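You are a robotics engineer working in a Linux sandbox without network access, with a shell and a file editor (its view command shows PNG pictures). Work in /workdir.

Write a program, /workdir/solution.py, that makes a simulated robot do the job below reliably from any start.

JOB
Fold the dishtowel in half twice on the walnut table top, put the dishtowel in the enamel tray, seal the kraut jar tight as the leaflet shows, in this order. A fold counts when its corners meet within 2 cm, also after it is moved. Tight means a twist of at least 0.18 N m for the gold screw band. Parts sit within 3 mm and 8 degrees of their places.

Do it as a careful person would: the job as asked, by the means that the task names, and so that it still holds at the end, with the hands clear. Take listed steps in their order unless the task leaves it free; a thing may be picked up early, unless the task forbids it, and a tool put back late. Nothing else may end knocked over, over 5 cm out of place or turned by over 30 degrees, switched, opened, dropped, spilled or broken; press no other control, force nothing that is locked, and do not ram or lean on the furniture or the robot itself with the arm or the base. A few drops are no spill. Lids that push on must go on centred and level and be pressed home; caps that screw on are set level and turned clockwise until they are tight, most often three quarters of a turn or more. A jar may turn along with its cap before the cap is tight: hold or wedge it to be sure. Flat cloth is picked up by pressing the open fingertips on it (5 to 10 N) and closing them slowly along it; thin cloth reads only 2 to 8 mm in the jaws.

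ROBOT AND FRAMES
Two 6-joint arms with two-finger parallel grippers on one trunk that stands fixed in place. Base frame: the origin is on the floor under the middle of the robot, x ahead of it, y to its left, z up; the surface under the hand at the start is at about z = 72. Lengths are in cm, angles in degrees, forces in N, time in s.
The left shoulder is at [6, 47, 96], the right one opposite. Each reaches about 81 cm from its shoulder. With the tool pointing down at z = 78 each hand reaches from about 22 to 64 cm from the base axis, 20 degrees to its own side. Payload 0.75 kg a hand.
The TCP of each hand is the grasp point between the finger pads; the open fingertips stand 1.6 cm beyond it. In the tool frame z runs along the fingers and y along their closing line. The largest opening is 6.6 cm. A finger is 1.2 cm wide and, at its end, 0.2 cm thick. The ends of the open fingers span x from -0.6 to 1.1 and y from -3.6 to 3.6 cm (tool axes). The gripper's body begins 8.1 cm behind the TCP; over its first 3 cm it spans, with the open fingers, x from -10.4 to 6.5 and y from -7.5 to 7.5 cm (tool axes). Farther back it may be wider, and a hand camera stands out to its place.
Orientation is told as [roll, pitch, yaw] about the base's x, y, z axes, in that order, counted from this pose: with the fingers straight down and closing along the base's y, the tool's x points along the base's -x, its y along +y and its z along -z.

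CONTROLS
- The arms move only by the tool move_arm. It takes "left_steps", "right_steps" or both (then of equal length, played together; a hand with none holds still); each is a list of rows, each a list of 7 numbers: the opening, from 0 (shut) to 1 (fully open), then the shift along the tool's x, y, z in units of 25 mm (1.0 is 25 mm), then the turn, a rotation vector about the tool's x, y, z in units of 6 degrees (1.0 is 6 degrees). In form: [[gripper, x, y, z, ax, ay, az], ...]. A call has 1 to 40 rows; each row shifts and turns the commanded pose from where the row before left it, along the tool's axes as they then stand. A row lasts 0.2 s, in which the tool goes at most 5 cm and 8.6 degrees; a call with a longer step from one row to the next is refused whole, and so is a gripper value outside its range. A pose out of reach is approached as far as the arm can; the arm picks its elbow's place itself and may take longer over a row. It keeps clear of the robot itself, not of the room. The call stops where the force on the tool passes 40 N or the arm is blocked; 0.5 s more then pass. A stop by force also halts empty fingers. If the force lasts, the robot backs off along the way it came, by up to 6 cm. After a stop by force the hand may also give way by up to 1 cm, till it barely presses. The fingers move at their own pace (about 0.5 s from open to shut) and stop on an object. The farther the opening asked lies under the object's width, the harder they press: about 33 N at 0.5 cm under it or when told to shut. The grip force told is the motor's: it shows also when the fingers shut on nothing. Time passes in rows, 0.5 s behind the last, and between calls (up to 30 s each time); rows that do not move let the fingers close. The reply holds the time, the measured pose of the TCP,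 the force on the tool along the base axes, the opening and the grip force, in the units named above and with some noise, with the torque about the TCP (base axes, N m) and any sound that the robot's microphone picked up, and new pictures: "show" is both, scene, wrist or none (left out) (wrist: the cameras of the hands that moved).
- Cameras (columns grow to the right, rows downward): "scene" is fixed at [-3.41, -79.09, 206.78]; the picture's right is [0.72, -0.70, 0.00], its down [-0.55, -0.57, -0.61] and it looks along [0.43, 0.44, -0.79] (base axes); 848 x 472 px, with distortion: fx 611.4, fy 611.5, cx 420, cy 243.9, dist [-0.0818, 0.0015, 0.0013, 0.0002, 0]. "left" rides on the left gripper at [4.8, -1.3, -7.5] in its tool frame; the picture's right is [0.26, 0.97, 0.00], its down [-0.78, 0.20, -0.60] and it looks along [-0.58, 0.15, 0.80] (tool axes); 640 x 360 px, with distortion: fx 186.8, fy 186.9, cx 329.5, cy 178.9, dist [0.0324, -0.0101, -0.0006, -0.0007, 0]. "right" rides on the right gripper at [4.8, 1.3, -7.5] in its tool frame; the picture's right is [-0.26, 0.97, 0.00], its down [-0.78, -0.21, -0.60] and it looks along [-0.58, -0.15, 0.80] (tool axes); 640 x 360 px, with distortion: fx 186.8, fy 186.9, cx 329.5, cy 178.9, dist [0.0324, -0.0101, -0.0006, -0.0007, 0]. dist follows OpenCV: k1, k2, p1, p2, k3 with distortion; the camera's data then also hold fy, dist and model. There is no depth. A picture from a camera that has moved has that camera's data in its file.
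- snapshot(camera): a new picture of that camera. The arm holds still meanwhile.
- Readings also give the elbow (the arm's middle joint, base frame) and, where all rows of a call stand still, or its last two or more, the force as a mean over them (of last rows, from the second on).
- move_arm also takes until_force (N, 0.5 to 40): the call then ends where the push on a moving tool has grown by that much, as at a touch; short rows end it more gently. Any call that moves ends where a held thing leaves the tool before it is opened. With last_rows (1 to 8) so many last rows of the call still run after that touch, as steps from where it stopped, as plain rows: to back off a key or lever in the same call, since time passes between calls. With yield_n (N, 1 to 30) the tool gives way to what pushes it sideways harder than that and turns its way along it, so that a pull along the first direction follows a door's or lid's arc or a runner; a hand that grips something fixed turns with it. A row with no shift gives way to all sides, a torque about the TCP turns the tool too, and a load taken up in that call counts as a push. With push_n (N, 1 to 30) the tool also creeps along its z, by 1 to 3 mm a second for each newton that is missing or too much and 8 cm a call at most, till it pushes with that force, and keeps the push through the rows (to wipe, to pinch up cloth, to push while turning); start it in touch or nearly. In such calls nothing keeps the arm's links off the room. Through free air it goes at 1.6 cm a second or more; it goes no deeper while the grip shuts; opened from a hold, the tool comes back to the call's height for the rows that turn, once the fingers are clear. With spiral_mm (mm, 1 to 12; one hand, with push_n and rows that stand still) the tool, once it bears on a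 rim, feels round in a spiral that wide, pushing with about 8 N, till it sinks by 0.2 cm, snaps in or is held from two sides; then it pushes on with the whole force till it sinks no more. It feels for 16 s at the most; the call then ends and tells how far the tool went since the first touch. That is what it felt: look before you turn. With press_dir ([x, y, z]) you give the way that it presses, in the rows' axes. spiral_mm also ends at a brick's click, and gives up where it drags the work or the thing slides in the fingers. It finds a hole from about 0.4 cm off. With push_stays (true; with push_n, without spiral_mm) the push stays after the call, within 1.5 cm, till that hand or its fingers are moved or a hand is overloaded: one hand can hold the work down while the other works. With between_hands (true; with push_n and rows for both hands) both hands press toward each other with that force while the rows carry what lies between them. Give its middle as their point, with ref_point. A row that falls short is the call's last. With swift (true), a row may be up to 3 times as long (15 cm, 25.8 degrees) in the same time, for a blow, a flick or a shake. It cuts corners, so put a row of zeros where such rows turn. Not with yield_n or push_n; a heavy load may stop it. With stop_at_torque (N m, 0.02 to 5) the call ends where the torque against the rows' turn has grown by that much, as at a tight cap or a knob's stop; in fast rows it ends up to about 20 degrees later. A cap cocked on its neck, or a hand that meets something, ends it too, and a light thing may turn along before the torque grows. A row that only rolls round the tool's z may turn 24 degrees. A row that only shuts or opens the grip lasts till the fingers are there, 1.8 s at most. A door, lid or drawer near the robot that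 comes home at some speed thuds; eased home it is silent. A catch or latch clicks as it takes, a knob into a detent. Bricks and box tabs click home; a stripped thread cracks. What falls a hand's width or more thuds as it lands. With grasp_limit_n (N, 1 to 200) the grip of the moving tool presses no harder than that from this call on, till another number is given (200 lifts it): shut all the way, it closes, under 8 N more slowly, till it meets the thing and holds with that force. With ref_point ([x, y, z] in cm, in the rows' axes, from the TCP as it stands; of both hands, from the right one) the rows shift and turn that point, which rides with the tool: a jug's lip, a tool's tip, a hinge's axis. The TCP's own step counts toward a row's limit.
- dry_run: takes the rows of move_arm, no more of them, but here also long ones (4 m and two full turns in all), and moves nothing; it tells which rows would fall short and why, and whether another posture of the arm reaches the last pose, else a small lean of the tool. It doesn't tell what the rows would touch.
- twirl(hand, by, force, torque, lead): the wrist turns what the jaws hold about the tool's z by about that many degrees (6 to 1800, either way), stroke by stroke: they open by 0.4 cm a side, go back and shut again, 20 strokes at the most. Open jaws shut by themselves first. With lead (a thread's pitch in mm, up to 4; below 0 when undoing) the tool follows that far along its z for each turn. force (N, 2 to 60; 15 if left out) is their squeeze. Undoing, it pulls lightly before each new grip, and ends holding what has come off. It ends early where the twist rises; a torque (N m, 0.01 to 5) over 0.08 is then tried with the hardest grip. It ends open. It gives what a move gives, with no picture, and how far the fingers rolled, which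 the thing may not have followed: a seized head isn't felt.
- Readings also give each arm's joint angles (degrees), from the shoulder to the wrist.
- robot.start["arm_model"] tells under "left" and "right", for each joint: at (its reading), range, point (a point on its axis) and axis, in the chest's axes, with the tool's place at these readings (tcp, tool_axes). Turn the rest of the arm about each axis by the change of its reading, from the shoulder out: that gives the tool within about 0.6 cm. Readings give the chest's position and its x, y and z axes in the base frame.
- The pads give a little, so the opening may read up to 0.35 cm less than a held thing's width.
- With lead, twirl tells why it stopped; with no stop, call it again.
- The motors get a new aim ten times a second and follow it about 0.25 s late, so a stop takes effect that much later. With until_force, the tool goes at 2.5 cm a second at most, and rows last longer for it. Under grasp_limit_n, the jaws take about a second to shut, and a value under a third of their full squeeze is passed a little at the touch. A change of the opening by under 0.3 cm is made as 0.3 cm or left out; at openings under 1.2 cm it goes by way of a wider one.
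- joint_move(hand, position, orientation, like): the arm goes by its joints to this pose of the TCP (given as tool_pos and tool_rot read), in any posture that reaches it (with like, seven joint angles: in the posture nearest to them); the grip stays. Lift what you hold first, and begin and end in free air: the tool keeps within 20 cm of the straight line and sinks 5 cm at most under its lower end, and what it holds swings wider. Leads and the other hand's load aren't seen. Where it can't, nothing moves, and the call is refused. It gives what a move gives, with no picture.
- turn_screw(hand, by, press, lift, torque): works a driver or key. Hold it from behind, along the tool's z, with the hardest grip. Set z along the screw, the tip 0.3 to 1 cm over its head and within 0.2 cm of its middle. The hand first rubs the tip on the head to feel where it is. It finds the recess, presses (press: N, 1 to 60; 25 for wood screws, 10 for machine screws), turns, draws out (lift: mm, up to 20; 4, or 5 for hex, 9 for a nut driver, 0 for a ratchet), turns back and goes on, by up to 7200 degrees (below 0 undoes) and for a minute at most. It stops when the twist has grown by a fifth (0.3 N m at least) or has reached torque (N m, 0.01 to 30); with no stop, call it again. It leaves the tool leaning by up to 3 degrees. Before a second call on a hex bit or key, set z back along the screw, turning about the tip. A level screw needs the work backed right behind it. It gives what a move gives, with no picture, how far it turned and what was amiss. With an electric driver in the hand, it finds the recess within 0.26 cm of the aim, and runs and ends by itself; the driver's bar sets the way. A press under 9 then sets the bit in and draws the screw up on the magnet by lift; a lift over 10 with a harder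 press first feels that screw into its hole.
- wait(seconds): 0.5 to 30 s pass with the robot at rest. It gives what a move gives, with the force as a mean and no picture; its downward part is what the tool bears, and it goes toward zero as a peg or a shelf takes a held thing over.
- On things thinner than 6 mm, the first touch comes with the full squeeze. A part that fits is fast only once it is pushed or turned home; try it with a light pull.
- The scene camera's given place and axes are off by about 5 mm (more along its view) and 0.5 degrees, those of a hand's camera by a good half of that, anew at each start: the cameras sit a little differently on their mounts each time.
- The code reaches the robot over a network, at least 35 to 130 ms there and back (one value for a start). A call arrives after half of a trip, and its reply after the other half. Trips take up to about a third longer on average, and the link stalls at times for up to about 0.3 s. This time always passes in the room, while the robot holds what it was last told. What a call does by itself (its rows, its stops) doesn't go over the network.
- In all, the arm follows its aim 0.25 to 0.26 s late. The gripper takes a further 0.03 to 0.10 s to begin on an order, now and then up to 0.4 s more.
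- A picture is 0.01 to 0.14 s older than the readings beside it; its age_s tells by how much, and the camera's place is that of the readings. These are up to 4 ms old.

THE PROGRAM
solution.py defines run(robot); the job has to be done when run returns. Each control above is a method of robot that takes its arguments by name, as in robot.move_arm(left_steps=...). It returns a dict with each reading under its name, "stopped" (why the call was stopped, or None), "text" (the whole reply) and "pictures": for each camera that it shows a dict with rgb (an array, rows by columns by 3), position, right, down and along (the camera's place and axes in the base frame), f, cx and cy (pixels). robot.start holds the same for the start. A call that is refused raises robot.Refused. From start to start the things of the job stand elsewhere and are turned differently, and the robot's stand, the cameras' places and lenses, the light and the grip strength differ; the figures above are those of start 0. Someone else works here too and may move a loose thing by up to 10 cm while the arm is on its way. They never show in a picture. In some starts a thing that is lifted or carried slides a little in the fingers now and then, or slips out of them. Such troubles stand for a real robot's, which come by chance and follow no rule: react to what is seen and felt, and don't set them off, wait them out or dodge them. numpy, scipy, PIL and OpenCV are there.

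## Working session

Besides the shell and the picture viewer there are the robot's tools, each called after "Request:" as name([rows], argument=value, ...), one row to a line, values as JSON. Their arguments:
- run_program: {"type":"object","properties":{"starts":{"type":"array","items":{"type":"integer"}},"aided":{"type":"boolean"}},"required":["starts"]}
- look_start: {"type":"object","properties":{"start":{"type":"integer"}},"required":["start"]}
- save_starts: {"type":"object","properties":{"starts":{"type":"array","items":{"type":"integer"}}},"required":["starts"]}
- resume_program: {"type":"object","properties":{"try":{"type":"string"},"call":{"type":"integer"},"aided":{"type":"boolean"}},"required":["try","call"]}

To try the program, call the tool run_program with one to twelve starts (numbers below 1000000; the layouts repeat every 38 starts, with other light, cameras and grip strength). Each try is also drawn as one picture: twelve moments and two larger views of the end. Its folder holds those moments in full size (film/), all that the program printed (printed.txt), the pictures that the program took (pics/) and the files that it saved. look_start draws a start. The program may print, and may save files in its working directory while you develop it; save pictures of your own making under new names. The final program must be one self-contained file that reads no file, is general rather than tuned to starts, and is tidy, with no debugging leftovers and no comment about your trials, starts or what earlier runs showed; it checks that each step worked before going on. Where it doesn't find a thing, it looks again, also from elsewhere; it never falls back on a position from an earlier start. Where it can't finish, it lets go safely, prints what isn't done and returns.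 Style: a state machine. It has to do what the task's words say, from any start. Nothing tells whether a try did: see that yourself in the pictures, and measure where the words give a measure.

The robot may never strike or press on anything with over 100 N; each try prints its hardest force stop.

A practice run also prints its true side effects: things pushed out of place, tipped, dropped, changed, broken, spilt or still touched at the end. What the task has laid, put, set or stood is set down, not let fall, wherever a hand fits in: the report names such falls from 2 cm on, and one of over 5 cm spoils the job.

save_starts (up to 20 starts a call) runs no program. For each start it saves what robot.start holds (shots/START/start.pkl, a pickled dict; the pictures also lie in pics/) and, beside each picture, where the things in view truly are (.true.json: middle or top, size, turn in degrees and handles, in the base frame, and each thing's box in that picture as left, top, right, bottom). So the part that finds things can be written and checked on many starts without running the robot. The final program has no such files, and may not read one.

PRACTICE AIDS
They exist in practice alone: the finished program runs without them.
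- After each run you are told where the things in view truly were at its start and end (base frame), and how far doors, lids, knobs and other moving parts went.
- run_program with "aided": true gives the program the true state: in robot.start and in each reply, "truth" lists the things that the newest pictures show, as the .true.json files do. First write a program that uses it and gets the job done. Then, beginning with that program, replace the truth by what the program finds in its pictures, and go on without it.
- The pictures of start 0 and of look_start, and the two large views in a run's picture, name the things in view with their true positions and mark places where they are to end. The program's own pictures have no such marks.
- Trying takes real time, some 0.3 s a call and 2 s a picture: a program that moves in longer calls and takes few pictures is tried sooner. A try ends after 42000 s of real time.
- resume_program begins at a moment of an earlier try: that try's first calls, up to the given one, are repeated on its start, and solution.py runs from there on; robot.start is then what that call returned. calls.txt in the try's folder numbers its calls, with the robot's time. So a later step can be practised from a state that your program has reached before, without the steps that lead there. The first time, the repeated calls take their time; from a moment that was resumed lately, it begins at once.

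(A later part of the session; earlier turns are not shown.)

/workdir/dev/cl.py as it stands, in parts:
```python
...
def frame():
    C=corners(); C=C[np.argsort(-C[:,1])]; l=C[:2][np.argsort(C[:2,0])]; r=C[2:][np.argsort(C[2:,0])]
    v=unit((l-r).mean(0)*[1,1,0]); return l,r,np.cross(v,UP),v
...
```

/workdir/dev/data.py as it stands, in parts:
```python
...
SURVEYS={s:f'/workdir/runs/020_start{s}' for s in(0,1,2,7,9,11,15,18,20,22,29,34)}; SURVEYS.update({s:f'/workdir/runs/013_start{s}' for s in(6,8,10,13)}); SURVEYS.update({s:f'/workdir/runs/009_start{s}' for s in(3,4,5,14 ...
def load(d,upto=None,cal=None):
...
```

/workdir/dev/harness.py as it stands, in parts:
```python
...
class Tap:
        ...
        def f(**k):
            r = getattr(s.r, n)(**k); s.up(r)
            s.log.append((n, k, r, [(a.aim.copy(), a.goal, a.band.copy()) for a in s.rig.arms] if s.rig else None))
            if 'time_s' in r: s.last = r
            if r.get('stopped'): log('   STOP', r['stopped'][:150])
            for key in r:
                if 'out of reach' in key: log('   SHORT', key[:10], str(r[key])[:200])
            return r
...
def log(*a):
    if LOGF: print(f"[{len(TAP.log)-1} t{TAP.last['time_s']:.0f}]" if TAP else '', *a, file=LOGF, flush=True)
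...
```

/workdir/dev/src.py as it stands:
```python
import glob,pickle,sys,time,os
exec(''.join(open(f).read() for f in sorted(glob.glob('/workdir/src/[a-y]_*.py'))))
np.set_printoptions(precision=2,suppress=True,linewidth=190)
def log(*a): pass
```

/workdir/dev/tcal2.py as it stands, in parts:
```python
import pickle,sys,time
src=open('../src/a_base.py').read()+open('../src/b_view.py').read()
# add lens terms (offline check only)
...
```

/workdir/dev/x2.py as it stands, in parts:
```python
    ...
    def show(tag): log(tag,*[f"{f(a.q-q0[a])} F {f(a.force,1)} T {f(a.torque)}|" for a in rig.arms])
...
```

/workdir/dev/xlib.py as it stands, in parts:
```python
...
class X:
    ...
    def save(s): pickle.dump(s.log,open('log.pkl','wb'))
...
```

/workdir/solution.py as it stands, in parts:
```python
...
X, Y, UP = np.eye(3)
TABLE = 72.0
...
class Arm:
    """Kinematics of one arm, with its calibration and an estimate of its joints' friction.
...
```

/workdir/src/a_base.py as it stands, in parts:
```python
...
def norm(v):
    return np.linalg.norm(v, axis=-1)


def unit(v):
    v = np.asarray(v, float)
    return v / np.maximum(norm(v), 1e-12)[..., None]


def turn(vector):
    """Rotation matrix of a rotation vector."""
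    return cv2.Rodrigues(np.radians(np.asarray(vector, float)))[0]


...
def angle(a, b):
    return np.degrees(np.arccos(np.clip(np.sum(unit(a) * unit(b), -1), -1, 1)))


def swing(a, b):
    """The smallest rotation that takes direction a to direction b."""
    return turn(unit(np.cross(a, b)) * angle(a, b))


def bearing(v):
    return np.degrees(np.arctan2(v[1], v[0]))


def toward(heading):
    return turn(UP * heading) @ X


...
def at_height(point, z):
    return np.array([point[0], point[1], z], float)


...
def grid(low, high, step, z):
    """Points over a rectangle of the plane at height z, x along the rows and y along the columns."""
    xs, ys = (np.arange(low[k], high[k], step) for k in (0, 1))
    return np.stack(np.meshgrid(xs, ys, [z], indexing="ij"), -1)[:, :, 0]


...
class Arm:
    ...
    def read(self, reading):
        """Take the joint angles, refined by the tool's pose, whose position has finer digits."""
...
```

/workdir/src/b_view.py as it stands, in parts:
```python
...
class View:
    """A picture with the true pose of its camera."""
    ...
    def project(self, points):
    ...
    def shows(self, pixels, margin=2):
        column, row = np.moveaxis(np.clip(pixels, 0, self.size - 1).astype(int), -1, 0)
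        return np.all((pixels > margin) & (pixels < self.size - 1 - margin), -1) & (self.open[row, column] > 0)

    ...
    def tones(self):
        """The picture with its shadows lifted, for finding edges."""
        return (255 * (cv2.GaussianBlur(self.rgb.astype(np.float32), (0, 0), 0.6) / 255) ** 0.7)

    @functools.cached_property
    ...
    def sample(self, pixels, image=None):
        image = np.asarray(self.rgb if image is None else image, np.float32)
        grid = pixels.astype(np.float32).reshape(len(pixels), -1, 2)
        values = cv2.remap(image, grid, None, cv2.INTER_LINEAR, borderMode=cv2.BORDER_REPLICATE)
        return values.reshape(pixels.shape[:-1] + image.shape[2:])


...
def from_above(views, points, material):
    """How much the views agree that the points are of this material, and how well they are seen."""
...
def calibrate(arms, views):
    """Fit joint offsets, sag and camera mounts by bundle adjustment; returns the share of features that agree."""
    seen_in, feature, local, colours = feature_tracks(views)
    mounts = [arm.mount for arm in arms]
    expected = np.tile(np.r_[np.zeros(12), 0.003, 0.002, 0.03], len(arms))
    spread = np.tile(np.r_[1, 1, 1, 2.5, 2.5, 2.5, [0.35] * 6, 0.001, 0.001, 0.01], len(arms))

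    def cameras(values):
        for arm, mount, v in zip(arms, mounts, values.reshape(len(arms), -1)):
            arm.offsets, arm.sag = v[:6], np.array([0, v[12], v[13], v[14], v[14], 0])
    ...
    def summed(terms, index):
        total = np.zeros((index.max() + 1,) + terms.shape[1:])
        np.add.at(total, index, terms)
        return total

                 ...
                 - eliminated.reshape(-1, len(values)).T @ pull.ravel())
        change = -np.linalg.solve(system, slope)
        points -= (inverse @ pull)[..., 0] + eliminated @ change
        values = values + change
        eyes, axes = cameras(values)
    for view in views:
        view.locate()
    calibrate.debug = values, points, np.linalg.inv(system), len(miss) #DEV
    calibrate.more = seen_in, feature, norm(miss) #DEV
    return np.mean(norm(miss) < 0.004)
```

View /workdir/v/a.png

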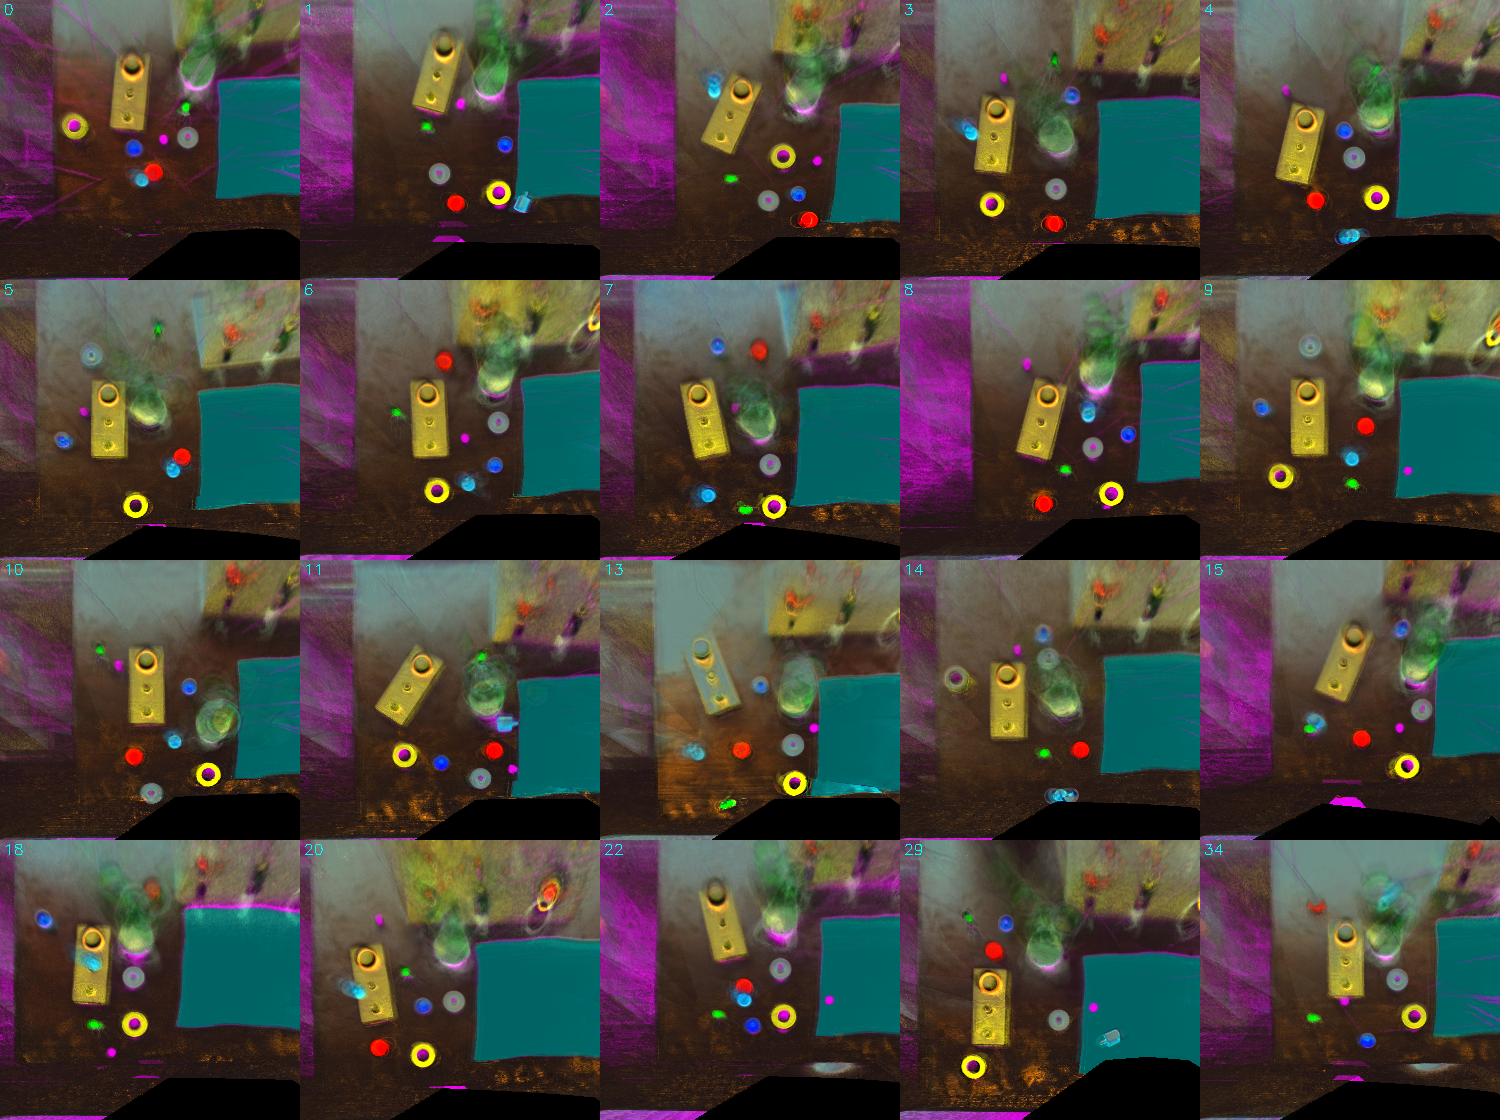

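```bash
cd /workdir && python - <<'E'
s=open('src/b_view.py').read()
s=s.replace('''        return (255 * (cv2.GaussianBlur(self.rgb.astype(np.float32), (0, 0), 0.6) / 255) ** 0.7)
''','''        return 255 * (cv2.GaussianBlur(self.rgb.astype(np.float32), (0, 0), 0.6) / 255) ** 0.7

    @functools.cached_property
    def slopes(self):
        """The structure tensor of the tones."""
        dx, dy = (cv2.Sobel(self.tones, -1, k, 1 - k) / 8 for k in (1, 0))
        return np.stack([(a * b).sum(-1) for a, b in ((dx, dx), (dx, dy), (dy, dy))], -1)

    def normals(self, points, tangents):
        pixels = self.project(points)
        return pixels, unit(self.project(points + 0.01 * tangents) - pixels)[..., ::-1] * [-1, 1]

    def edginess(self, pixels, normals):
        """From 0 to 1, how clear an edge with this normal is at each pixel."""
        xx, xy, yy = np.moveaxis(self.sample(pixels, self.slopes), -1, 0)
        across = xx * normals[..., 0] ** 2 + 2 * xy * normals[..., 0] * normals[..., 1] + yy * normals[..., 1] ** 2
        strength = np.maximum(np.sqrt(np.maximum(across, 0)) - 1.5 * np.sqrt(np.maximum(xx + yy - across, 0)), 0)
        return strength / (strength + 5)

    def nearest_edges(self, pixels, normals, reach):
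        """How far along its normal the nearest clear edge lies from each pixel, and its weight."""
        steps = np.arange(-reach - 1, reach + 1.01, 0.5)
        lines = pixels[:, None] + steps[:, None] * normals[:, None]
        profile = sum(self.sample(lines + side * normals[:, None, ::-1] * [-1, 1], self.tones) for side in (-1, 0, 1))
        slope = norm(profile[:, 2:] - profile[:, :-2]) / 3
        before, here, after = slope[:, :-2], slope[:, 1:-1], slope[:, 2:]
        merit = (here > before) * (here >= after) * np.sqrt(here) * np.exp(-0.5 * (steps[2:-2] / reach) ** 2)
        best = np.arange(len(pixels)), merit.argmax(1)
        bend = np.minimum(before[best] - 2 * here[best] + after[best], -1e-6)
        offset = steps[2:-2][best[1]] + np.clip(0.25 * (before[best] - after[best]) / bend, -0.5, 0.5)
        return offset, (merit[best] > 0) * np.clip((here[best] - 2) / 15, 0, 1)
''')
open('src/b_view.py','w').write(s)
E
cat > src/d_body.py <<'E'


# ---------------------------------------------------------------- the jar and its parts

SHAPES = {      # rings of inner radius, outer radius, bottom and top
    "jar": ((0, 4.05, 0.3, 8.6), (1.89, 2.55, 9.9, 11.2), (1.89, 2.07, 11.2, 11.5)),
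    "weight": ((0, 1.78, 0, 0.74), (0, 0.475, 0.74, 2.0)),
    "gasket": ((2.13, 2.55, 0, 0.4),),
    "lid": ((0.67, 1.8, 0, 0.5), (0.67, 2.55, 0.5, 0.9), (0.67, 1.19, 0.9, 2.0)),
    "band": ((2.6, 2.88, 0, 1.7), (1.7, 2.88, 1.7, 1.9)),
    "bung": ((0.42, 0.63, 0, 1.0), (0.42, 1.1, 1.0, 1.9)),
    "chamber": ((0, 0.37, 0, 1.4), (0, 1.6, 1.4, 1.6), (1.34, 1.6, 1.6, 5.1), (0, 0.41, 1.6, 4.5)),
    "bell": ((0.78, 0.95, 0, 2.9), (0, 0.95, 2.9, 3.05)),
    "cap": ((1.64, 1.9, 0, 1.35), (0, 1.9, 1.35, 1.58)),
}
PARTS = list(SHAPES)[1:]        # in the leaflet's order
LEANS = {"jar": (), "gasket": (), "weight": (135,), "lid": (125, 180), "bung": (65, 90, 180), "chamber": (20, 90, 180)}


@functools.cache
def outline_samples(name):
    """Rows of radius, height, angle, side (of a contour; 0 on a circle) and length."""
    rings = SHAPES[name]
    circles = [(r, z) for ring in rings for r in ring[:2] for z in ring[2:] if r]
    rows = []
    for r, z in (circle for circle in circles if circles.count(circle) == 1):
        count = int(16 + 16 * r)
        rows += [(r, z, 2 * np.pi * k / count, 0, 2 * np.pi * r / count) for k in range(count)]
    for _, r, bottom, top in rings:
        count = int(np.ceil((top - bottom) / 0.3))
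        rows += [(r, bottom + (top - bottom) * (k + 0.5) / count, 0, side, (top - bottom) / count)
                 for k in range(count) for side in (1, -1)]
    return np.array(rows)


class Body:
    """One of the round things, at a pose given by its foot and its axis."""

    def __init__(self, name, foot, axis=UP):
        self.name, self.foot, self.axis = name, np.array(foot, float), unit(axis)
        self.rings = np.array(SHAPES[name])
        self.radius, self.height = self.rings[:, 1].max(), self.rings[:, 3].max()
        self.middle = self.at(self.height / 2)
        self.lean = angle(self.axis, UP)
        self.merit = 0.0

    def at(self, height):
        return self.foot + self.axis * height

    def moved(self, shift, rotation=np.eye(3)):
        """The body turned about its middle and shifted."""
        axis = rotation @ self.axis
        return Body(self.name, self.middle + shift - axis * self.height / 2, axis)

    def bottom(self):
        heights = self.rings[:, 2:] * self.axis[2] - self.rings[:, 1:2] * norm(self.axis[:2])
        return self.foot[2] + heights.min()

    def resting(self, z):
        return self.moved(UP * (z - self.bottom()))

    def circle(self, radius, height, count=12):
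        angles = np.linspace(0, 2 * np.pi, count, endpoint=False)
        return self.at(height) + radius * np.c_[np.cos(angles), np.sin(angles), 0 * angles] @ swing(UP, self.axis).T

    def hides(self, points, eye):
        rays = unit(eye - points)
        start = points + 0.09 * rays - self.foot
        height, climb = start @ self.axis, rays @ self.axis + 1e-9
        start, rays = start - height[:, None] * self.axis, rays - climb[:, None] * self.axis
        nearest = -np.sum(start * rays, 1) / (np.sum(rays * rays, 1) + 1e-9)
        hidden = np.zeros(len(points), bool)
        for inner, outer, bottom, top in self.rings:
            enter, leave = np.sort([(bottom + 0.03 - height) / climb, (top - 0.03 - height) / climb], 0)
            enter = np.maximum(enter, 0)
            least, first, last = (norm(start + t[:, None] * rays) for t in (np.clip(nearest, enter, leave), enter, leave))
            hidden |= (leave > enter) & (least < outer - 0.03) & (np.maximum(first, last) > inner + 0.03)
        return hidden

    def edges(self, view, others):
        """Points, tangents and lengths of the edges that a view should show."""
        radius, height, phase, side, length = outline_samples(self.name).T
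        toward_eye = np.cross(self.axis, np.cross(view.eye - self.foot, self.axis))
        front, beside = unit(toward_eye), unit(np.cross(self.axis, toward_eye))
        phase = (phase + side * np.arccos(np.minimum(radius / norm(toward_eye), 1)))[:, None]
        points = self.at(height[:, None]) + radius[:, None] * (np.cos(phase) * front + np.sin(phase) * beside)
        tangents = np.where(side[:, None] != 0, self.axis, np.cos(phase) * beside - np.sin(phase) * front)
        seen = view.shows(view.project(points)) & ((side == 0) | (radius < norm(toward_eye)))
        for body in [self] + self.behind(view, others):
            seen &= ~body.hides(points, view.eye)
        return points[seen], tangents[seen], length[seen]

    def behind(self, view, others):
        """The other bodies that may be in the way."""
        sight = unit(self.middle - view.eye)
        return [other for other in others if other.name != self.name
                and norm(np.cross(other.middle - view.eye, sight)) < self.size() + other.size()]

    def size(self):
        return np.hypot(self.radius, self.height / 2)

    def best_views(self, views, others, count=4):
        worth = [self.edges(view, others)[2].sum() / norm(view.eye - self.middle) ** 1.5 for view in views]
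        return [views[k] for k in np.argsort(worth)[::-1][:count] if worth[k] > 0.3 * max(worth)]

    def merits(self, views, others, shifts=np.zeros((1, 3))):
        """How well the edges and the colour agree with the views, for each of these shifts."""
        inner = np.vstack([self.circle((a + b) / 2, (c + d) / 2) for a, b, c, d in self.rings])
        total = np.zeros(len(shifts))
        for view in views:
            points, tangents, length = self.edges(view, others)
            if len(points) < 8:
                continue
            pixels, normals = view.normals(points, tangents)
            drift = (view.project(self.middle + shifts) - view.project(self.middle))[:, None]
            length = length * norm(np.cross(tangents, unit(points - view.eye)))
            total += (view.edginess(pixels + drift, normals) - 0.2) @ length / (0.6 * length.sum() + 4 * self.size())
            pixels = view.project(inner)
            total += 0.4 * (view.sample(pixels + drift, view.likeness(self.name)) * view.shows(pixels)).mean(1)
        return total / max(len(views), 1)

    def aligned(self, views, others, span=1.2):
        """The body slid sideways to where it agrees best."""
        shifts = grid((-span, -span), (span + 0.01, span + 0.01), 0.15, 0).reshape(-1, 3)
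        merits = self.merits(views, others, shifts)
        body = self.moved(shifts[merits.argmax()])
        body.merit = merits.max()
        return body

    def fitted(self, views, others, slack, reaches=(4, 3, 2, 2, 1.5, 1.5), frame=np.eye(3)):
        """The body fitted to the edges in the views; slack is the doubt in shift and turn along the frame's axes."""
        body, change = self, np.zeros(6)
        for reach in reaches:
            system = np.diag(np.asarray(slack, float) ** -2)
            slope = -system @ change
            for view in views:
                points, tangents, length = body.edges(view, others)
                if len(points) < 8:
                    continue
                pixels, normals = view.normals(points, tangents)
                offset, weight = view.nearest_edges(pixels, normals, reach)
                pull = np.stack([np.sum((view.project(points + 0.01 * axis) - pixels) * normals, 1) / 0.01
                                 for axis in frame.T], 1)
                rows = np.c_[pull, np.radians(np.cross((points - body.middle) @ frame, pull))]
                weight *= 3 * length / (1 + (offset / (0.4 * reach)) ** 2) ** 2
                system += rows.T * weight @ rows
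                slope += rows.T @ (weight * offset)
            change = change + np.linalg.solve(system, slope)
            body = self.moved(frame @ change[:3], turn(frame @ change[3:]))
        body.merit = body.merits(views, others)[0]
        return body


def likely_spots(name, views, low, high, count):
    """Places where the views show a patch of a body's colour and size."""
    body = Body(name, np.zeros(3))
    z = TABLE + {"gasket": 2.6 * (views[0].gasket_on_peg), "chamber": 2.2, "jar": 6}.get(name, 0.6 * body.height)
    points = grid(low, high, 0.25, z)
    likeness, seen = from_above(views, points, name)
    distance = norm(grid((-6, -6), (6.01, 6.01), 0.25, 0))
    inside = (distance < body.radius - 0.1) & (distance > body.rings[-1, 0] * (name in ("gasket", "band")))
    around = (distance > body.radius + 0.4) & (distance < body.radius + 1.5)
    contrast = cv2.filter2D(likeness, -1, inside / inside.sum() - around / around.sum()) * np.minimum(seen / 0.3, 1)
    peaks = (contrast == ndimage.maximum_filter(contrast, 11)) & (contrast > 0.03)
    return points[peaks][np.argsort(-contrast[peaks])[:count]]


def identify(name, spot, views, others):
    """The pose of a body near a spot that agrees best with the views."""
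    floors = {"gasket": (0, 2.2), "jar": (0,)}.get(name, (0, 1.0))
    leans = [(0, 0)] + [(lean, heading) for lean in LEANS.get(name, (90, 180))
                        for heading in range(0, 360, 360 if lean == 180 else 30)]
    guesses = [Body(name, spot, turn(np.cross(UP, toward(heading)) * lean) @ UP) for lean, heading in leans]
    guesses = [guess.moved(spot - guess.middle).resting(TABLE + floor) for guess in guesses
               for floor in (floors if guess.lean < 30 else floors[:1])]
    views = guesses[0].best_views(views, others)
    guesses = sorted((guess.aligned(views, others) for guess in guesses), key=lambda guess: -guess.merit)
    level = [guess for guess in guesses if guess.lean in (0, 180)]
    fits = [guess.fitted(views, others, (1, 1, 0.2, 0.3, 0.3, 1)) for guess in level[:2]]
    for guess in [guess for guess in guesses if guess not in level][:3]:
        fits.append(guess.fitted(views, others, (1, 1, 0.2, 4, 4, 15)))
        fits[-1].merit -= 0.03
    return max(fits, key=lambda fit: fit.merit)
E
sed -i 's/2.6 \* (views\[0\].gasket_on_peg)/2.6/' src/d_body.py
cat > dev/t.py <<'E'
exec(open('/workdir/dev/data.py').read())
for s in map(int,sys.argv[1:]):
    arms,views,T=load(SURVEYS[s],15); vs=[v for v in views[2:] if v.arm.name=='left']; t=time.time(); found=[]; o=[]
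    for n in SHAPES:
        sp=likely_spots(n,vs,(20,0),(80,64),3); tc=np.array(T[n]['centre'])
        F=[identify(n,p,vs,found) for p in sp]; b=max(F,key=lambda b:b.merit); found.append(b)
        e=b.middle-tc; rest=max([f.merit for f in F if norm(f.middle-b.middle)>2]+[0])
        bad=norm(e)>1.5 or abs(b.lean-T[n]['tilt'])>8
        o.append(f"{n[:4]} {b.merit:.2f}/{rest:.2f}"+(f" BAD{e.round(1)}L{b.lean:.0f}/{T[n]['tilt']}" if bad else f" z{e[2]:.1f}"))
    print(s,'%.0fs'%(time.time()-t),'|'.join(o),flush=True)
E
export OMP_NUM_THREADS=1 OPENBLAS_NUM_THREADS=1; (python dev/t.py 0 1 2 3 4 5 6 7 8 9 > /tmp/a.txt 2>&1 & python dev/t.py 10 11 13 14 15 18 20 22 29 34 > /tmp/b.txt 2>&1; wait; cat /tmp/a.txt /tmp/b.txt)
```

```text
0 15s jar 0.57/0.22 z-0.0|weig 0.82/0.32 z-0.0|gask 0.72/0.16 z-0.1|lid 0.78/0.21 z0.0|band 0.95/0.18 z0.2|bung 0.82/0.57 z-0.1|cham 0.58/0.20 z0.0|bell 0.83/0.16 BAD[-0.   0.1 -0.1]L180/0|cap 0.93/0.04 z-0.0
1 11s jar 0.59/0.21 z0.1|weig 0.85/0.31 z0.0|gask 0.74/0.34 z0.2|lid 0.75/0.25 z0.1|band 1.02/0.24 z0.0|bung 0.79/0.42 z0.2|cham 0.49/0.31 z-0.1|bell 0.78/0.11 z0.1|cap 0.98/0.00 z0.0
2 12s jar 0.70/0.06 z-0.1|weig 0.78/0.36 z-0.2|gask 0.82/0.15 z0.0|lid 0.76/0.15 z-0.1|band 1.00/0.24 z-0.0|bung 0.81/0.39 z-0.0|cham 0.67/0.29 z0.6|bell 0.81/0.42 BAD[ 0.2 -0.4 -0. ]L180/0|cap 0.57/0.14 z-0.2
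3 12s jar 0.36/0.01 z-0.2|weig 0.74/0.44 z-0.2|gask 0.94/0.30 z-0.2|lid 0.75/0.28 z-0.2|band 0.99/0.24 z-0.2|bung 0.76/0.51 z-0.2|cham 0.77/0.15 z-0.0|bell 0.60/0.21 BAD[-0.2  0.3 -0.2]L180/0|cap 0.91/0.27 z-0.2
4 12s jar 0.49/0.04 z-0.1|weig 0.73/0.28 z0.1|gask 0.87/0.41 z0.0|lid 0.77/0.21 z0.2|band 1.13/0.22 z0.0|bung 0.69/0.47 z-0.0|cham 0.56/0.18 z0.0|bell 0.53/0.19 z-0.1|cap 0.93/0.20 z-0.1
5 13s jar 0.56/0.02 z-0.1|weig 0.73/0.43 z0.0|gask 0.92/0.07 z-0.1|lid 0.74/0.15 z0.2|band 1.11/0.25 z0.0|bung 0.80/0.39 z0.1|cham 0.77/0.15 z0.1|bell 0.58/0.14 BAD[-0.3 -0.3  0.2]L180/0|cap 0.81/0.18 z-0.0
6 14s jar 0.65/0.08 z-0.0|weig 0.75/0.30 z-0.1|gask 0.91/0.21 z-0.0|lid 0.78/0.18 z0.2|band 0.97/0.26 z-0.1|bung 0.84/0.34 z-0.0|cham 0.67/0.31 z0.0|bell 0.63/0.22 z0.0|cap 0.76/0.07 BAD[ 0.4 -0.4 -0. ]L180/0
7 13s jar 0.55/0.03 z-0.2|weig 0.59/0.33 z0.1|gask 0.95/0.07 z0.1|lid 0.86/0.15 z0.0|band 0.89/0.27 z-0.0|bung 0.56/0.48 z-0.1|cham 0.76/0.15 z-0.0|bell 0.83/0.12 BAD[ 0.   0.2 -0.1]L180/0|cap 0.73/0.24 BAD[-0.   0.2 -0. ]L180/0
8 13s jar 0.57/0.06 z-0.1|weig 0.84/0.45 z0.1|gask 0.97/0.25 z0.2|lid 0.83/0.35 z0.2|band 0.88/0.22 z0.0|bung 0.85/0.40 z0.4|cham 0.68/0.28 z0.0|bell 0.76/0.00 z0.0|cap 0.75/0.30 z-0.1
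9 13s jar 0.59/0.04 z-0.1|weig 0.64/0.36 z-0.1|gask 0.94/0.14 z-0.1|lid 0.71/0.19 z-0.1|band 0.93/0.27 z-0.1|bung 0.87/0.32 z-0.1|cham 0.73/0.16 z0.1|bell 0.76/0.16 BAD[ 0.2  0.  -0.1]L180/0|cap 0.95/0.07 z-0.2
10 13s jar 0.28/0.01 z-0.1|weig 0.74/0.37 z-0.1|gask 0.98/0.37 z-0.0|lid 0.66/0.17 z-0.1|band 0.87/0.24 z-0.1|bung 0.84/0.33 z0.1|cham 0.69/0.32 z0.1|bell 0.68/0.33 z0.0|cap 0.96/0.20 z-0.1
11 13s jar 0.52/0.08 z-0.3|weig 0.88/0.20 z0.0|gask 0.92/0.02 z-0.3|lid 0.67/0.23 z0.0|band 0.99/0.23 z-0.1|bung 0.63/0.35 z-0.1|cham 0.67/0.07 z-0.1|bell 0.61/0.33 z-0.2|cap 0.98/0.15 z-0.2
13 12s jar 0.33/0.01 z-0.1|weig 0.57/0.28 z-0.1|gask 0.37/0.03 BAD[-24.8  -9.5  -1.9]L0/0|lid 0.62/0.19 z0.3|band 0.91/0.42 z-0.1|bung 0.78/0.42 z-0.1|cham 0.51/0.10 z0.1|bell 0.82/0.36 BAD[ 0.2 -0.1  0. ]L180/0|cap 0.70/0.29 z-0.1
14 11s jar 0.57/0.01 z-0.3|weig 0.66/0.26 z-0.3|gask 0.93/0.14 z-0.3|lid 0.73/0.28 z-0.4|band 0.78/0.24 z-0.3|bung 0.76/0.33 z-0.3|cham 0.64/0.10 z0.1|bell 0.79/0.12 BAD[-0.2  0.1 -0.2]L180/0|cap 0.95/0.28 z-0.4
15 11s jar 0.53/0.00 z-0.0|weig 0.66/0.23 z-0.2|gask 0.75/0.30 z-0.2|lid 0.77/0.21 z-0.1|band 0.80/0.08 z0.1|bung 0.87/0.45 z-0.1|cham 0.49/0.19 z-0.4|bell 0.65/0.37 BAD[ 0.1  0.5 -0.1]L180/0|cap 0.91/0.00 z-0.3
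18 13s jar 0.55/0.00 z0.1|weig 0.64/0.18 z0.2|gask 0.77/0.09 z-0.0|lid 0.81/0.12 z0.2|band 0.94/0.23 z0.2|bung 0.68/0.44 z0.1|cham 0.57/0.20 z0.2|bell 0.72/0.05 z0.1|cap 0.51/0.22 BAD[ 0.6  0.1 -0.2]L180/0
20 13s jar 0.31/0.02 BAD[-1.8  0.7 -0.2]L0/0|weig 0.77/0.25 z-0.1|gask 0.93/0.13 BAD[-1.2  1.  -0.2]L0/0|lid 0.76/0.27 z-0.0|band 0.95/0.17 z-0.1|bung 0.75/0.43 BAD[-1.3  1.1 -0.1]L0/0|cham 0.60/0.16 BAD[-1.3  0.8  0.1]L0/0|bell 0.74/0.19 BAD[-1.1  0.9 -0.1]L180/0|cap 0.92/0.35 z-0.2
22 14s jar 0.56/0.00 z-0.1|weig 0.86/0.33 z-0.0|gask 0.68/0.11 z-0.2|lid 0.79/0.39 z-0.1|band 1.00/0.19 z-0.0|bung 0.89/0.47 z-0.1|cham 0.75/0.17 z-0.0|bell 0.74/0.03 z-0.1|cap 0.77/0.00 z-0.1
29 14s jar 0.69/0.02 z-0.2|weig 0.76/0.33 z-0.1|gask 1.00/0.12 z-0.1|lid 0.79/0.20 z-0.1|band 0.78/0.33 z-0.1|bung 0.91/0.30 z-0.0|cham 0.48/0.19 z-0.2|bell 0.61/0.17 z-0.1|cap 0.91/0.26 z-0.1
34 12s jar 0.46/0.07 z-0.1|weig 0.76/0.36 z0.0|gask 0.82/0.03 z-0.1|lid 0.75/0.33 z0.2|band 0.97/0.31 z0.2|bung 0.52/0.31 z0.2|cham 0.42/0.25 z0.1|bell 0.77/0.08 BAD[-0.   0.2 -0. ]L180/0|cap 0.45/0.00 BAD[-0.   0.5 -0.1]L180/0
```

```bash
cd /workdir; cat >> dev/data.py <<'E'
def draw(v,bodies,c=None,r=60,k=4,others=()):
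    p=v.project(bodies[0].middle if c is None else c); M=np.array([[-k,0,k*(r+p[0])],[0,-k,k*(r+p[1])]],float)
    im=cv2.warpAffine(v.rgb,M,(int(2*r*k),int(2*r*k)),flags=cv2.INTER_CUBIC)
    for b in bodies:
        P=b.edges(v,list(bodies)+list(others))[0]
        for q in v.project(P)@M[:,:2].T+M[:,2]: cv2.circle(im,(int(round(q[0])),int(round(q[1]))),1,(255,0,255),-1)
    return im[...,::-1]
def sheet(ims,n=4,f='v/a.png'):
    ims=list(ims); ims+=[ims[0]*0]*(-len(ims)%n); cv2.imwrite(f,np.vstack([np.hstack(ims[i:i+n]) for i in range(0,len(ims),n)]))
E
cat > dev/t.py <<'E'
exec(open('/workdir/dev/data.py').read())
out=[]
for s in(18,34):
    arms,views,T=load(SURVEYS[s],21); vs=[v for v in views[2:] if v.arm.name=='left']
    c=views[-1].T['jar']['centre']; b=Body('jar',at_height(c,72)); use=b.best_views(vs,[],7)
    b=b.aligned(use,[]).fitted(use,[],(1,1,.3,.1,.1,1)); print(b.foot,c,b.merit)
    for v in use[:4]: out.append(draw(v,[b],b.at(7.5),75,2.5))
sheet(out)
E
python dev/t.py
```

```text
[60.49 35.97 72.05] [60.4, 36.0, 77.8] 0.558872429345762
[60.54 23.71 71.9 ] [60.4, 23.2, 77.7] 0.45642578258810895
```

View /workdir/v/a.png

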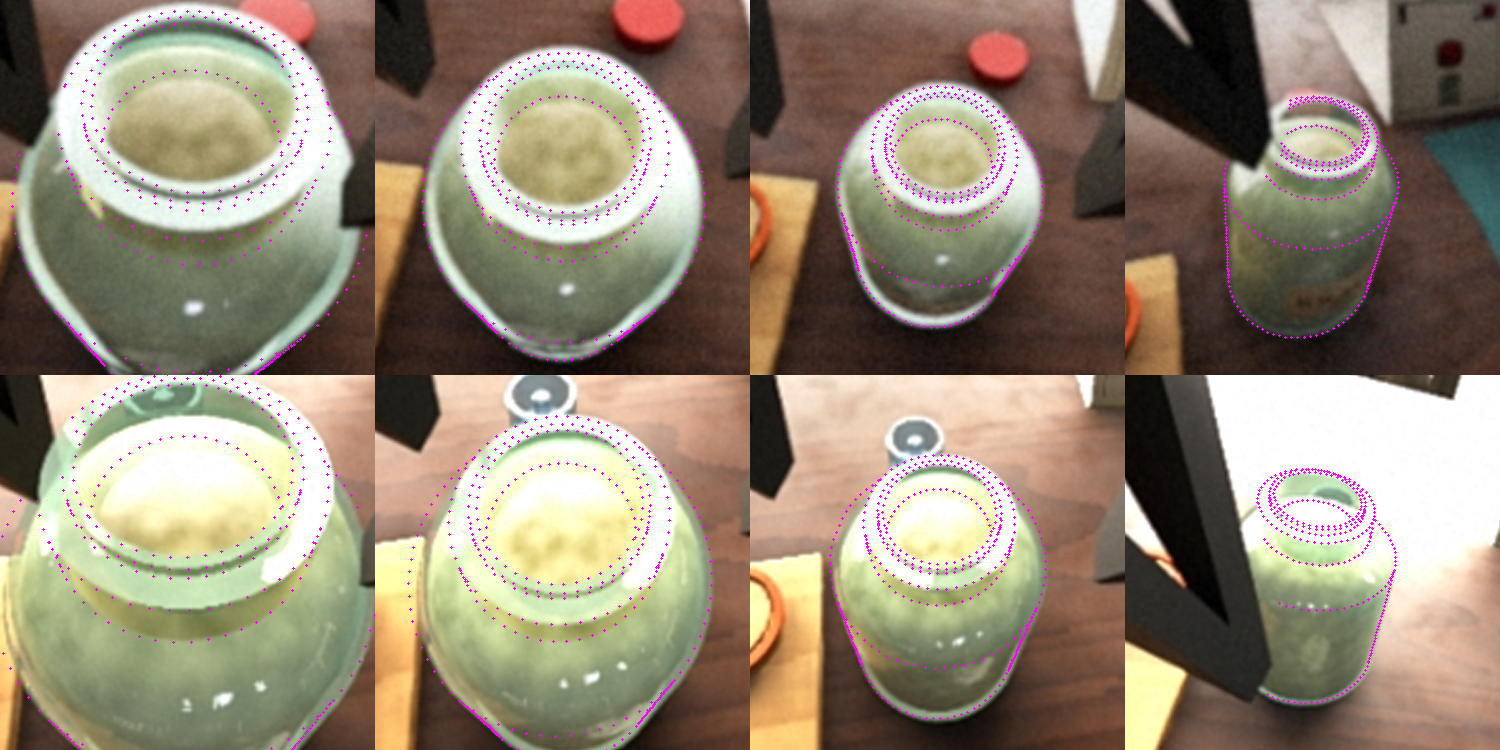

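```bash
cd /workdir && cat >> dev/data.py <<'E'
def profile(pairs,r1,z0,z1,st=.02,others=()):
    """pairs: (body, view). mean edginess over (r,z) on the half facing the eye and the far half"""
    R=np.arange(.1,r1,st);Z=np.arange(z1,z0,-st); acc=np.zeros((2,len(Z),len(R))); n=acc*0
    for b,v in pairs:
        f=unit(np.cross(b.axis,np.cross(v.eye-b.foot,b.axis))); s=np.cross(b.axis,f)
        for th in np.arange(0,6.28,.2):
            P=b.foot+Z[:,None,None]*b.axis+R[None,:,None]*(np.cos(th)*f+np.sin(th)*s); px,nn=v.normals(P,np.cos(th)*s-np.sin(th)*f)
            ok=v.shows(px); k=int(np.cos(th)<0); e=v.edginess(px,nn); acc[k]+=np.minimum(e/(1-e),5)*ok; n[k]+=ok
    return acc/(n+1),R,Z
def show_profile(pairs,r1,z0,z1,st=.02,k=2):
    A,R,Z=profile(pairs,r1,z0,z1,st); A=A/A.max((1,2),keepdims=True); im=np.stack([A[0],(A[0]*A[1])**.5,A[1]],-1)**1.5
    im=cv2.resize((im*255).astype(np.uint8),None,fx=k,fy=k,interpolation=cv2.INTER_CUBIC)
    for ring in pairs[0][0].rings:
        for r in ring[:2]:
            for z in ring[2:]: cv2.circle(im,(int(((r-.1)/st+.5)*k),int(((z1-z)/st+.5)*k)),3,(0,255,255),1)
    return im
E
cat > dev/t.py <<'E'
exec(open('/workdir/dev/data.py').read())
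pairs=[]
for s in(18,34,0,2,9,22):
    arms,views,T=load(SURVEYS[s],21); vs=[v for v in views[2:] if v.arm.name=='left']
    c=views[-1].T['jar']['centre']; b=Body('jar',at_height(c,72)); use=b.best_views(vs,[],7)
    b=b.aligned(use,[]).fitted(use,[],(1,1,.3,.1,.1,1)); print(b.foot,c,b.merit); pairs+=[(b,v) for v in use[:5]]
P=b.edges(use[0],[])[0]; print(np.unique(np.c_[norm((P-b.foot)[:,:2]),P[:,2]-b.foot[2]].round(1)[np.abs(P[:,2]-b.foot[2]-11)<1.2],axis=0,return_counts=True))
a=show_profile(pairs,4.5,6.5,12.2,.02,3); c=show_profile(pairs,4.5,-1,4.7,.02,3); cv2.imwrite('v/a.png',np.hstack([a,c[:len(a)]]))
E
python dev/t.py
```

```text
[60.49 35.97 72.05] [60.4, 36.0, 77.8] 0.558872429345762
[60.54 23.71 71.9 ] [60.4, 23.2, 77.7] 0.45642578258810895
[67.61 20.57 71.92] [67.8, 20.4, 77.7] 0.6088930592351485
[61.85 19.07 71.99] [61.9, 19.6, 77.7] 0.6388255329476729
[59.48 25.54 71.87] [59.4, 25.6, 77.8] 0.5973952489818192
[65.12 24.88 71.98] [64.8, 25.5, 77.7] 0.4530197074548681
(array([[ 1.9,  9.9],
       [ 1.9, 11.5],
       [ 2.1, 11.2],
       [ 2.1, 11.3],
       [ 2.1, 11.4],
       [ 2.1, 11.5],
       [ 2.5, 11.2],
       [ 2.6,  9.9],
       [ 2.6, 10. ],
       [ 2.6, 10.3],
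       [ 2.6, 10.5],
       [ 2.6, 10.8],
       [ 2.6, 11.1],
       [ 2.6, 11.2]]), array([19, 46, 23,  2,  2, 49, 28, 25,  2,  2,  2,  2,  2, 28]))
```

View /workdir/v/a.png

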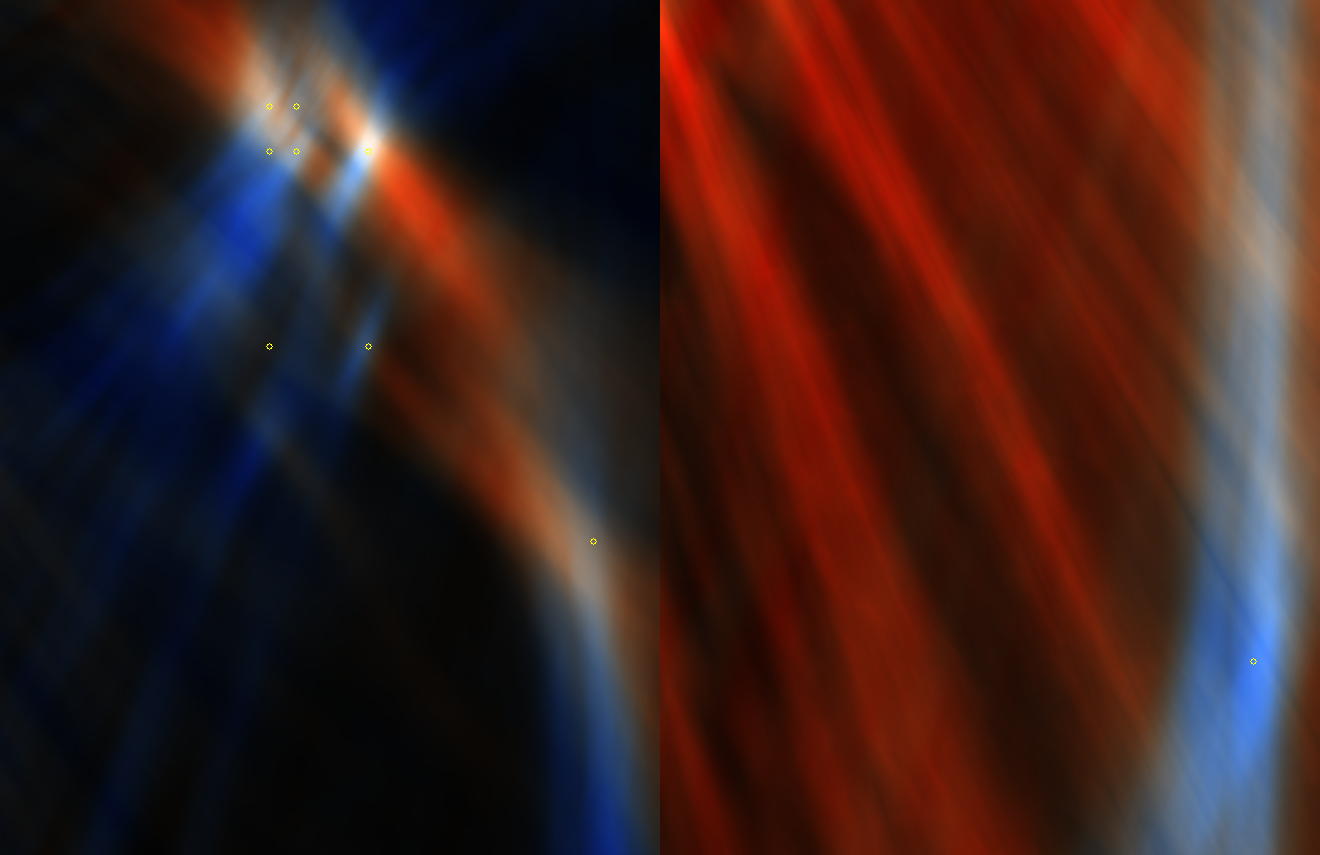

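```bash
cd /workdir && python - <<'E'
s=open('src/b_view.py').read()
s=s.replace('"""Fit joint offsets, sag and camera mounts by bundle adjustment; returns the share of features that agree."""','"""Fit joint offsets, sag and camera mounts by bundle adjustment; returns the features that agree with it."""')
s=s.replace("    return np.mean(norm(miss) < 0.004)\n","    return points[(summed(1.0 * (norm(miss) < 0.004), feature) >= 3) & (np.trace(inverse, 0, 1, 2) < 1)]\n")
s=s.replace("    calibrate.more = seen_in, feature, norm(miss) #DEV\n","")
open('src/b_view.py','w').write(s)
E
cat > dev/recal.py <<'E'
exec(open('/workdir/dev/data.py').read())
for s in map(int,sys.argv[1:]):
    L=pickle.load(open(SURVEYS[s]+'/log.pkl','rb')); arms=[Arm(n,L[0][2]) for n in('left','right')]; views=[]
    for e in L[1:15]:
        for a in arms: a.read(e[2]); views.append(View(e[2]['pictures'][a.name],a))
    pts=calibrate(arms,views); np.save(f'/workdir/dev/cal/{s}.npy',pts); print(s,len(pts))
E
export OMP_NUM_THREADS=1 OPENBLAS_NUM_THREADS=1; (python dev/recal.py 0 1 2 3 4 5 6 7 8 9 > /tmp/a.txt 2>&1 & python dev/recal.py 10 11 13 14 15 18 20 22 29 34 > /tmp/b.txt 2>&1; wait; cat /tmp/a.txt /tmp/b.txt | tr '\n' ';')
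cat > dev/t.py <<'E'
exec(open('/workdir/dev/data.py').read())
import json
rs=np.random.RandomState(0)
for s in sorted(SURVEYS):
    P=np.load(f'dev/cal/{s}.npy'); P=P[(P[:,2]>74)&(P[:,2]<99)&(P[:,0]>52)&(P[:,0]<98)&(np.abs(P[:,1])<50)]
    tri=P[rs.randint(len(P),size=(300,3))]; n=unit(np.cross(tri[:,1]-tri[:,0],tri[:,2]-tri[:,0])); ok=np.abs(np.einsum('kj,knj->kn',n,P[None]-tri[:,:1]))<.5
    I=P[ok[(ok.sum(1)*(np.abs(n[:,0])>.7)).argmax()]]; c=I.mean(0); n=np.linalg.svd(I-c)[2][2]; n*=-np.sign(n[0]); u=unit(n*[1,1,0]); w=np.cross(UP,u); a=(I-c)@w
    foot=c+u*(c[2]-72)*n[2]/norm(n[:2])+w*(a.max()+a.min())/2
    T=load(SURVEYS[s])[2].get('leaflet'); 
    print(s,len(P),len(I),'lean %.1f'%np.degrees(np.arcsin(n[2])),'yaw %.1f'%(bearing(-u)-90),'width %.1f'%np.ptp(a),'z %.1f %.1f'%(I[:,2].min(),I[:,2].max()),(foot-u*9.65)[:2],T and (T['centre'][:2],T['yaw']))
E
python dev/t.py
```

```text
0 390;1 418;2 297;3 336;4 399;5 368;6 442;7 382;8 416;9 396;10 336;11 398;13 398;14 351;15 339;18 361;20 418;22 334;29 395;34 403;0 296 282 lean 30.0 yaw -85.5 width 42.3 z 74.3 97.9 [84.72  4.9 ] ([85.0, 5.3], -86.0)
1 256 238 lean 29.8 yaw -89.4 width 41.4 z 74.1 97.5 [86.38 -1.85] ([87.0, -1.1], -89.0)
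2 243 234 lean 29.9 yaw -94.1 width 39.9 z 74.5 97.3 [80.86  4.59] ([81.4, 5.7], -93.0)
3 280 279 lean 30.5 yaw -92.0 width 46.4 z 74.0 96.9 [77.45  7.7 ] ([77.6, 4.2], -92.0)
4 323 315 lean 29.8 yaw -98.2 width 40.9 z 74.2 98.4 [78.01 -2.76] ([78.2, -3.0], -98.0)
5 318 307 lean 29.6 yaw -83.5 width 40.1 z 74.5 98.3 [74.86 -0.79] ([75.6, -0.2], -83.0)
6 333 325 lean 29.8 yaw -88.8 width 40.3 z 74.3 98.3 [79.41 10.24] ([79.4, 10.6], -89.0)
7 318 311 lean 29.8 yaw -81.9 width 39.9 z 74.4 98.3 [77.95  2.7 ] ([78.2, 2.7], -82.0)
8 288 280 lean 29.2 yaw -86.4 width 39.8 z 74.3 97.8 [81.49 -7.53] ([81.4, -7.8], -87.0)
9 316 299 lean 30.2 yaw -95.0 width 40.8 z 74.1 97.8 [77.42  9.59] ([77.5, 9.4], -95.0)
10 250 244 lean 29.7 yaw -92.2 width 40.4 z 74.1 97.9 [80.93 -1.94] ([81.3, -2.4], -92.0)
11 295 290 lean 30.2 yaw -93.0 width 40.4 z 74.0 97.8 [74.03 -0.15] ([74.2, -0.6], -94.0)
13 324 320 lean 30.0 yaw -88.5 width 40.7 z 74.0 97.6 [77.32  7.45] ([77.3, 7.0], -89.0)
14 289 283 lean 30.4 yaw -91.0 width 40.7 z 74.2 97.6 [79.12  5.34] ([79.4, 4.9], -91.0)
15 262 256 lean 30.4 yaw -97.3 width 39.8 z 74.1 97.0 [84.56  2.35] ([84.5, 1.7], -97.0)
18 273 269 lean 30.0 yaw -90.2 width 39.2 z 74.1 97.5 [79.19  4.7 ] ([79.5, 4.5], -90.0)
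20 312 307 lean 30.1 yaw -88.8 width 39.8 z 74.0 97.7 [74.46 22.01] ([75.5, 20.9], -90.0)
22 271 253 lean 30.3 yaw -86.4 width 40.3 z 74.3 97.4 [84.72  2.83] ([84.6, 4.1], -86.0)
29 303 298 lean 29.9 yaw -93.2 width 39.6 z 74.0 97.7 [75.75  6.76] ([75.4, 7.9], -93.0)
34 316 308 lean 30.1 yaw -95.8 width 40.3 z 74.1 98.0 [ 81.21 -10.9 ] ([81.2, -12.0], -96.0)
```

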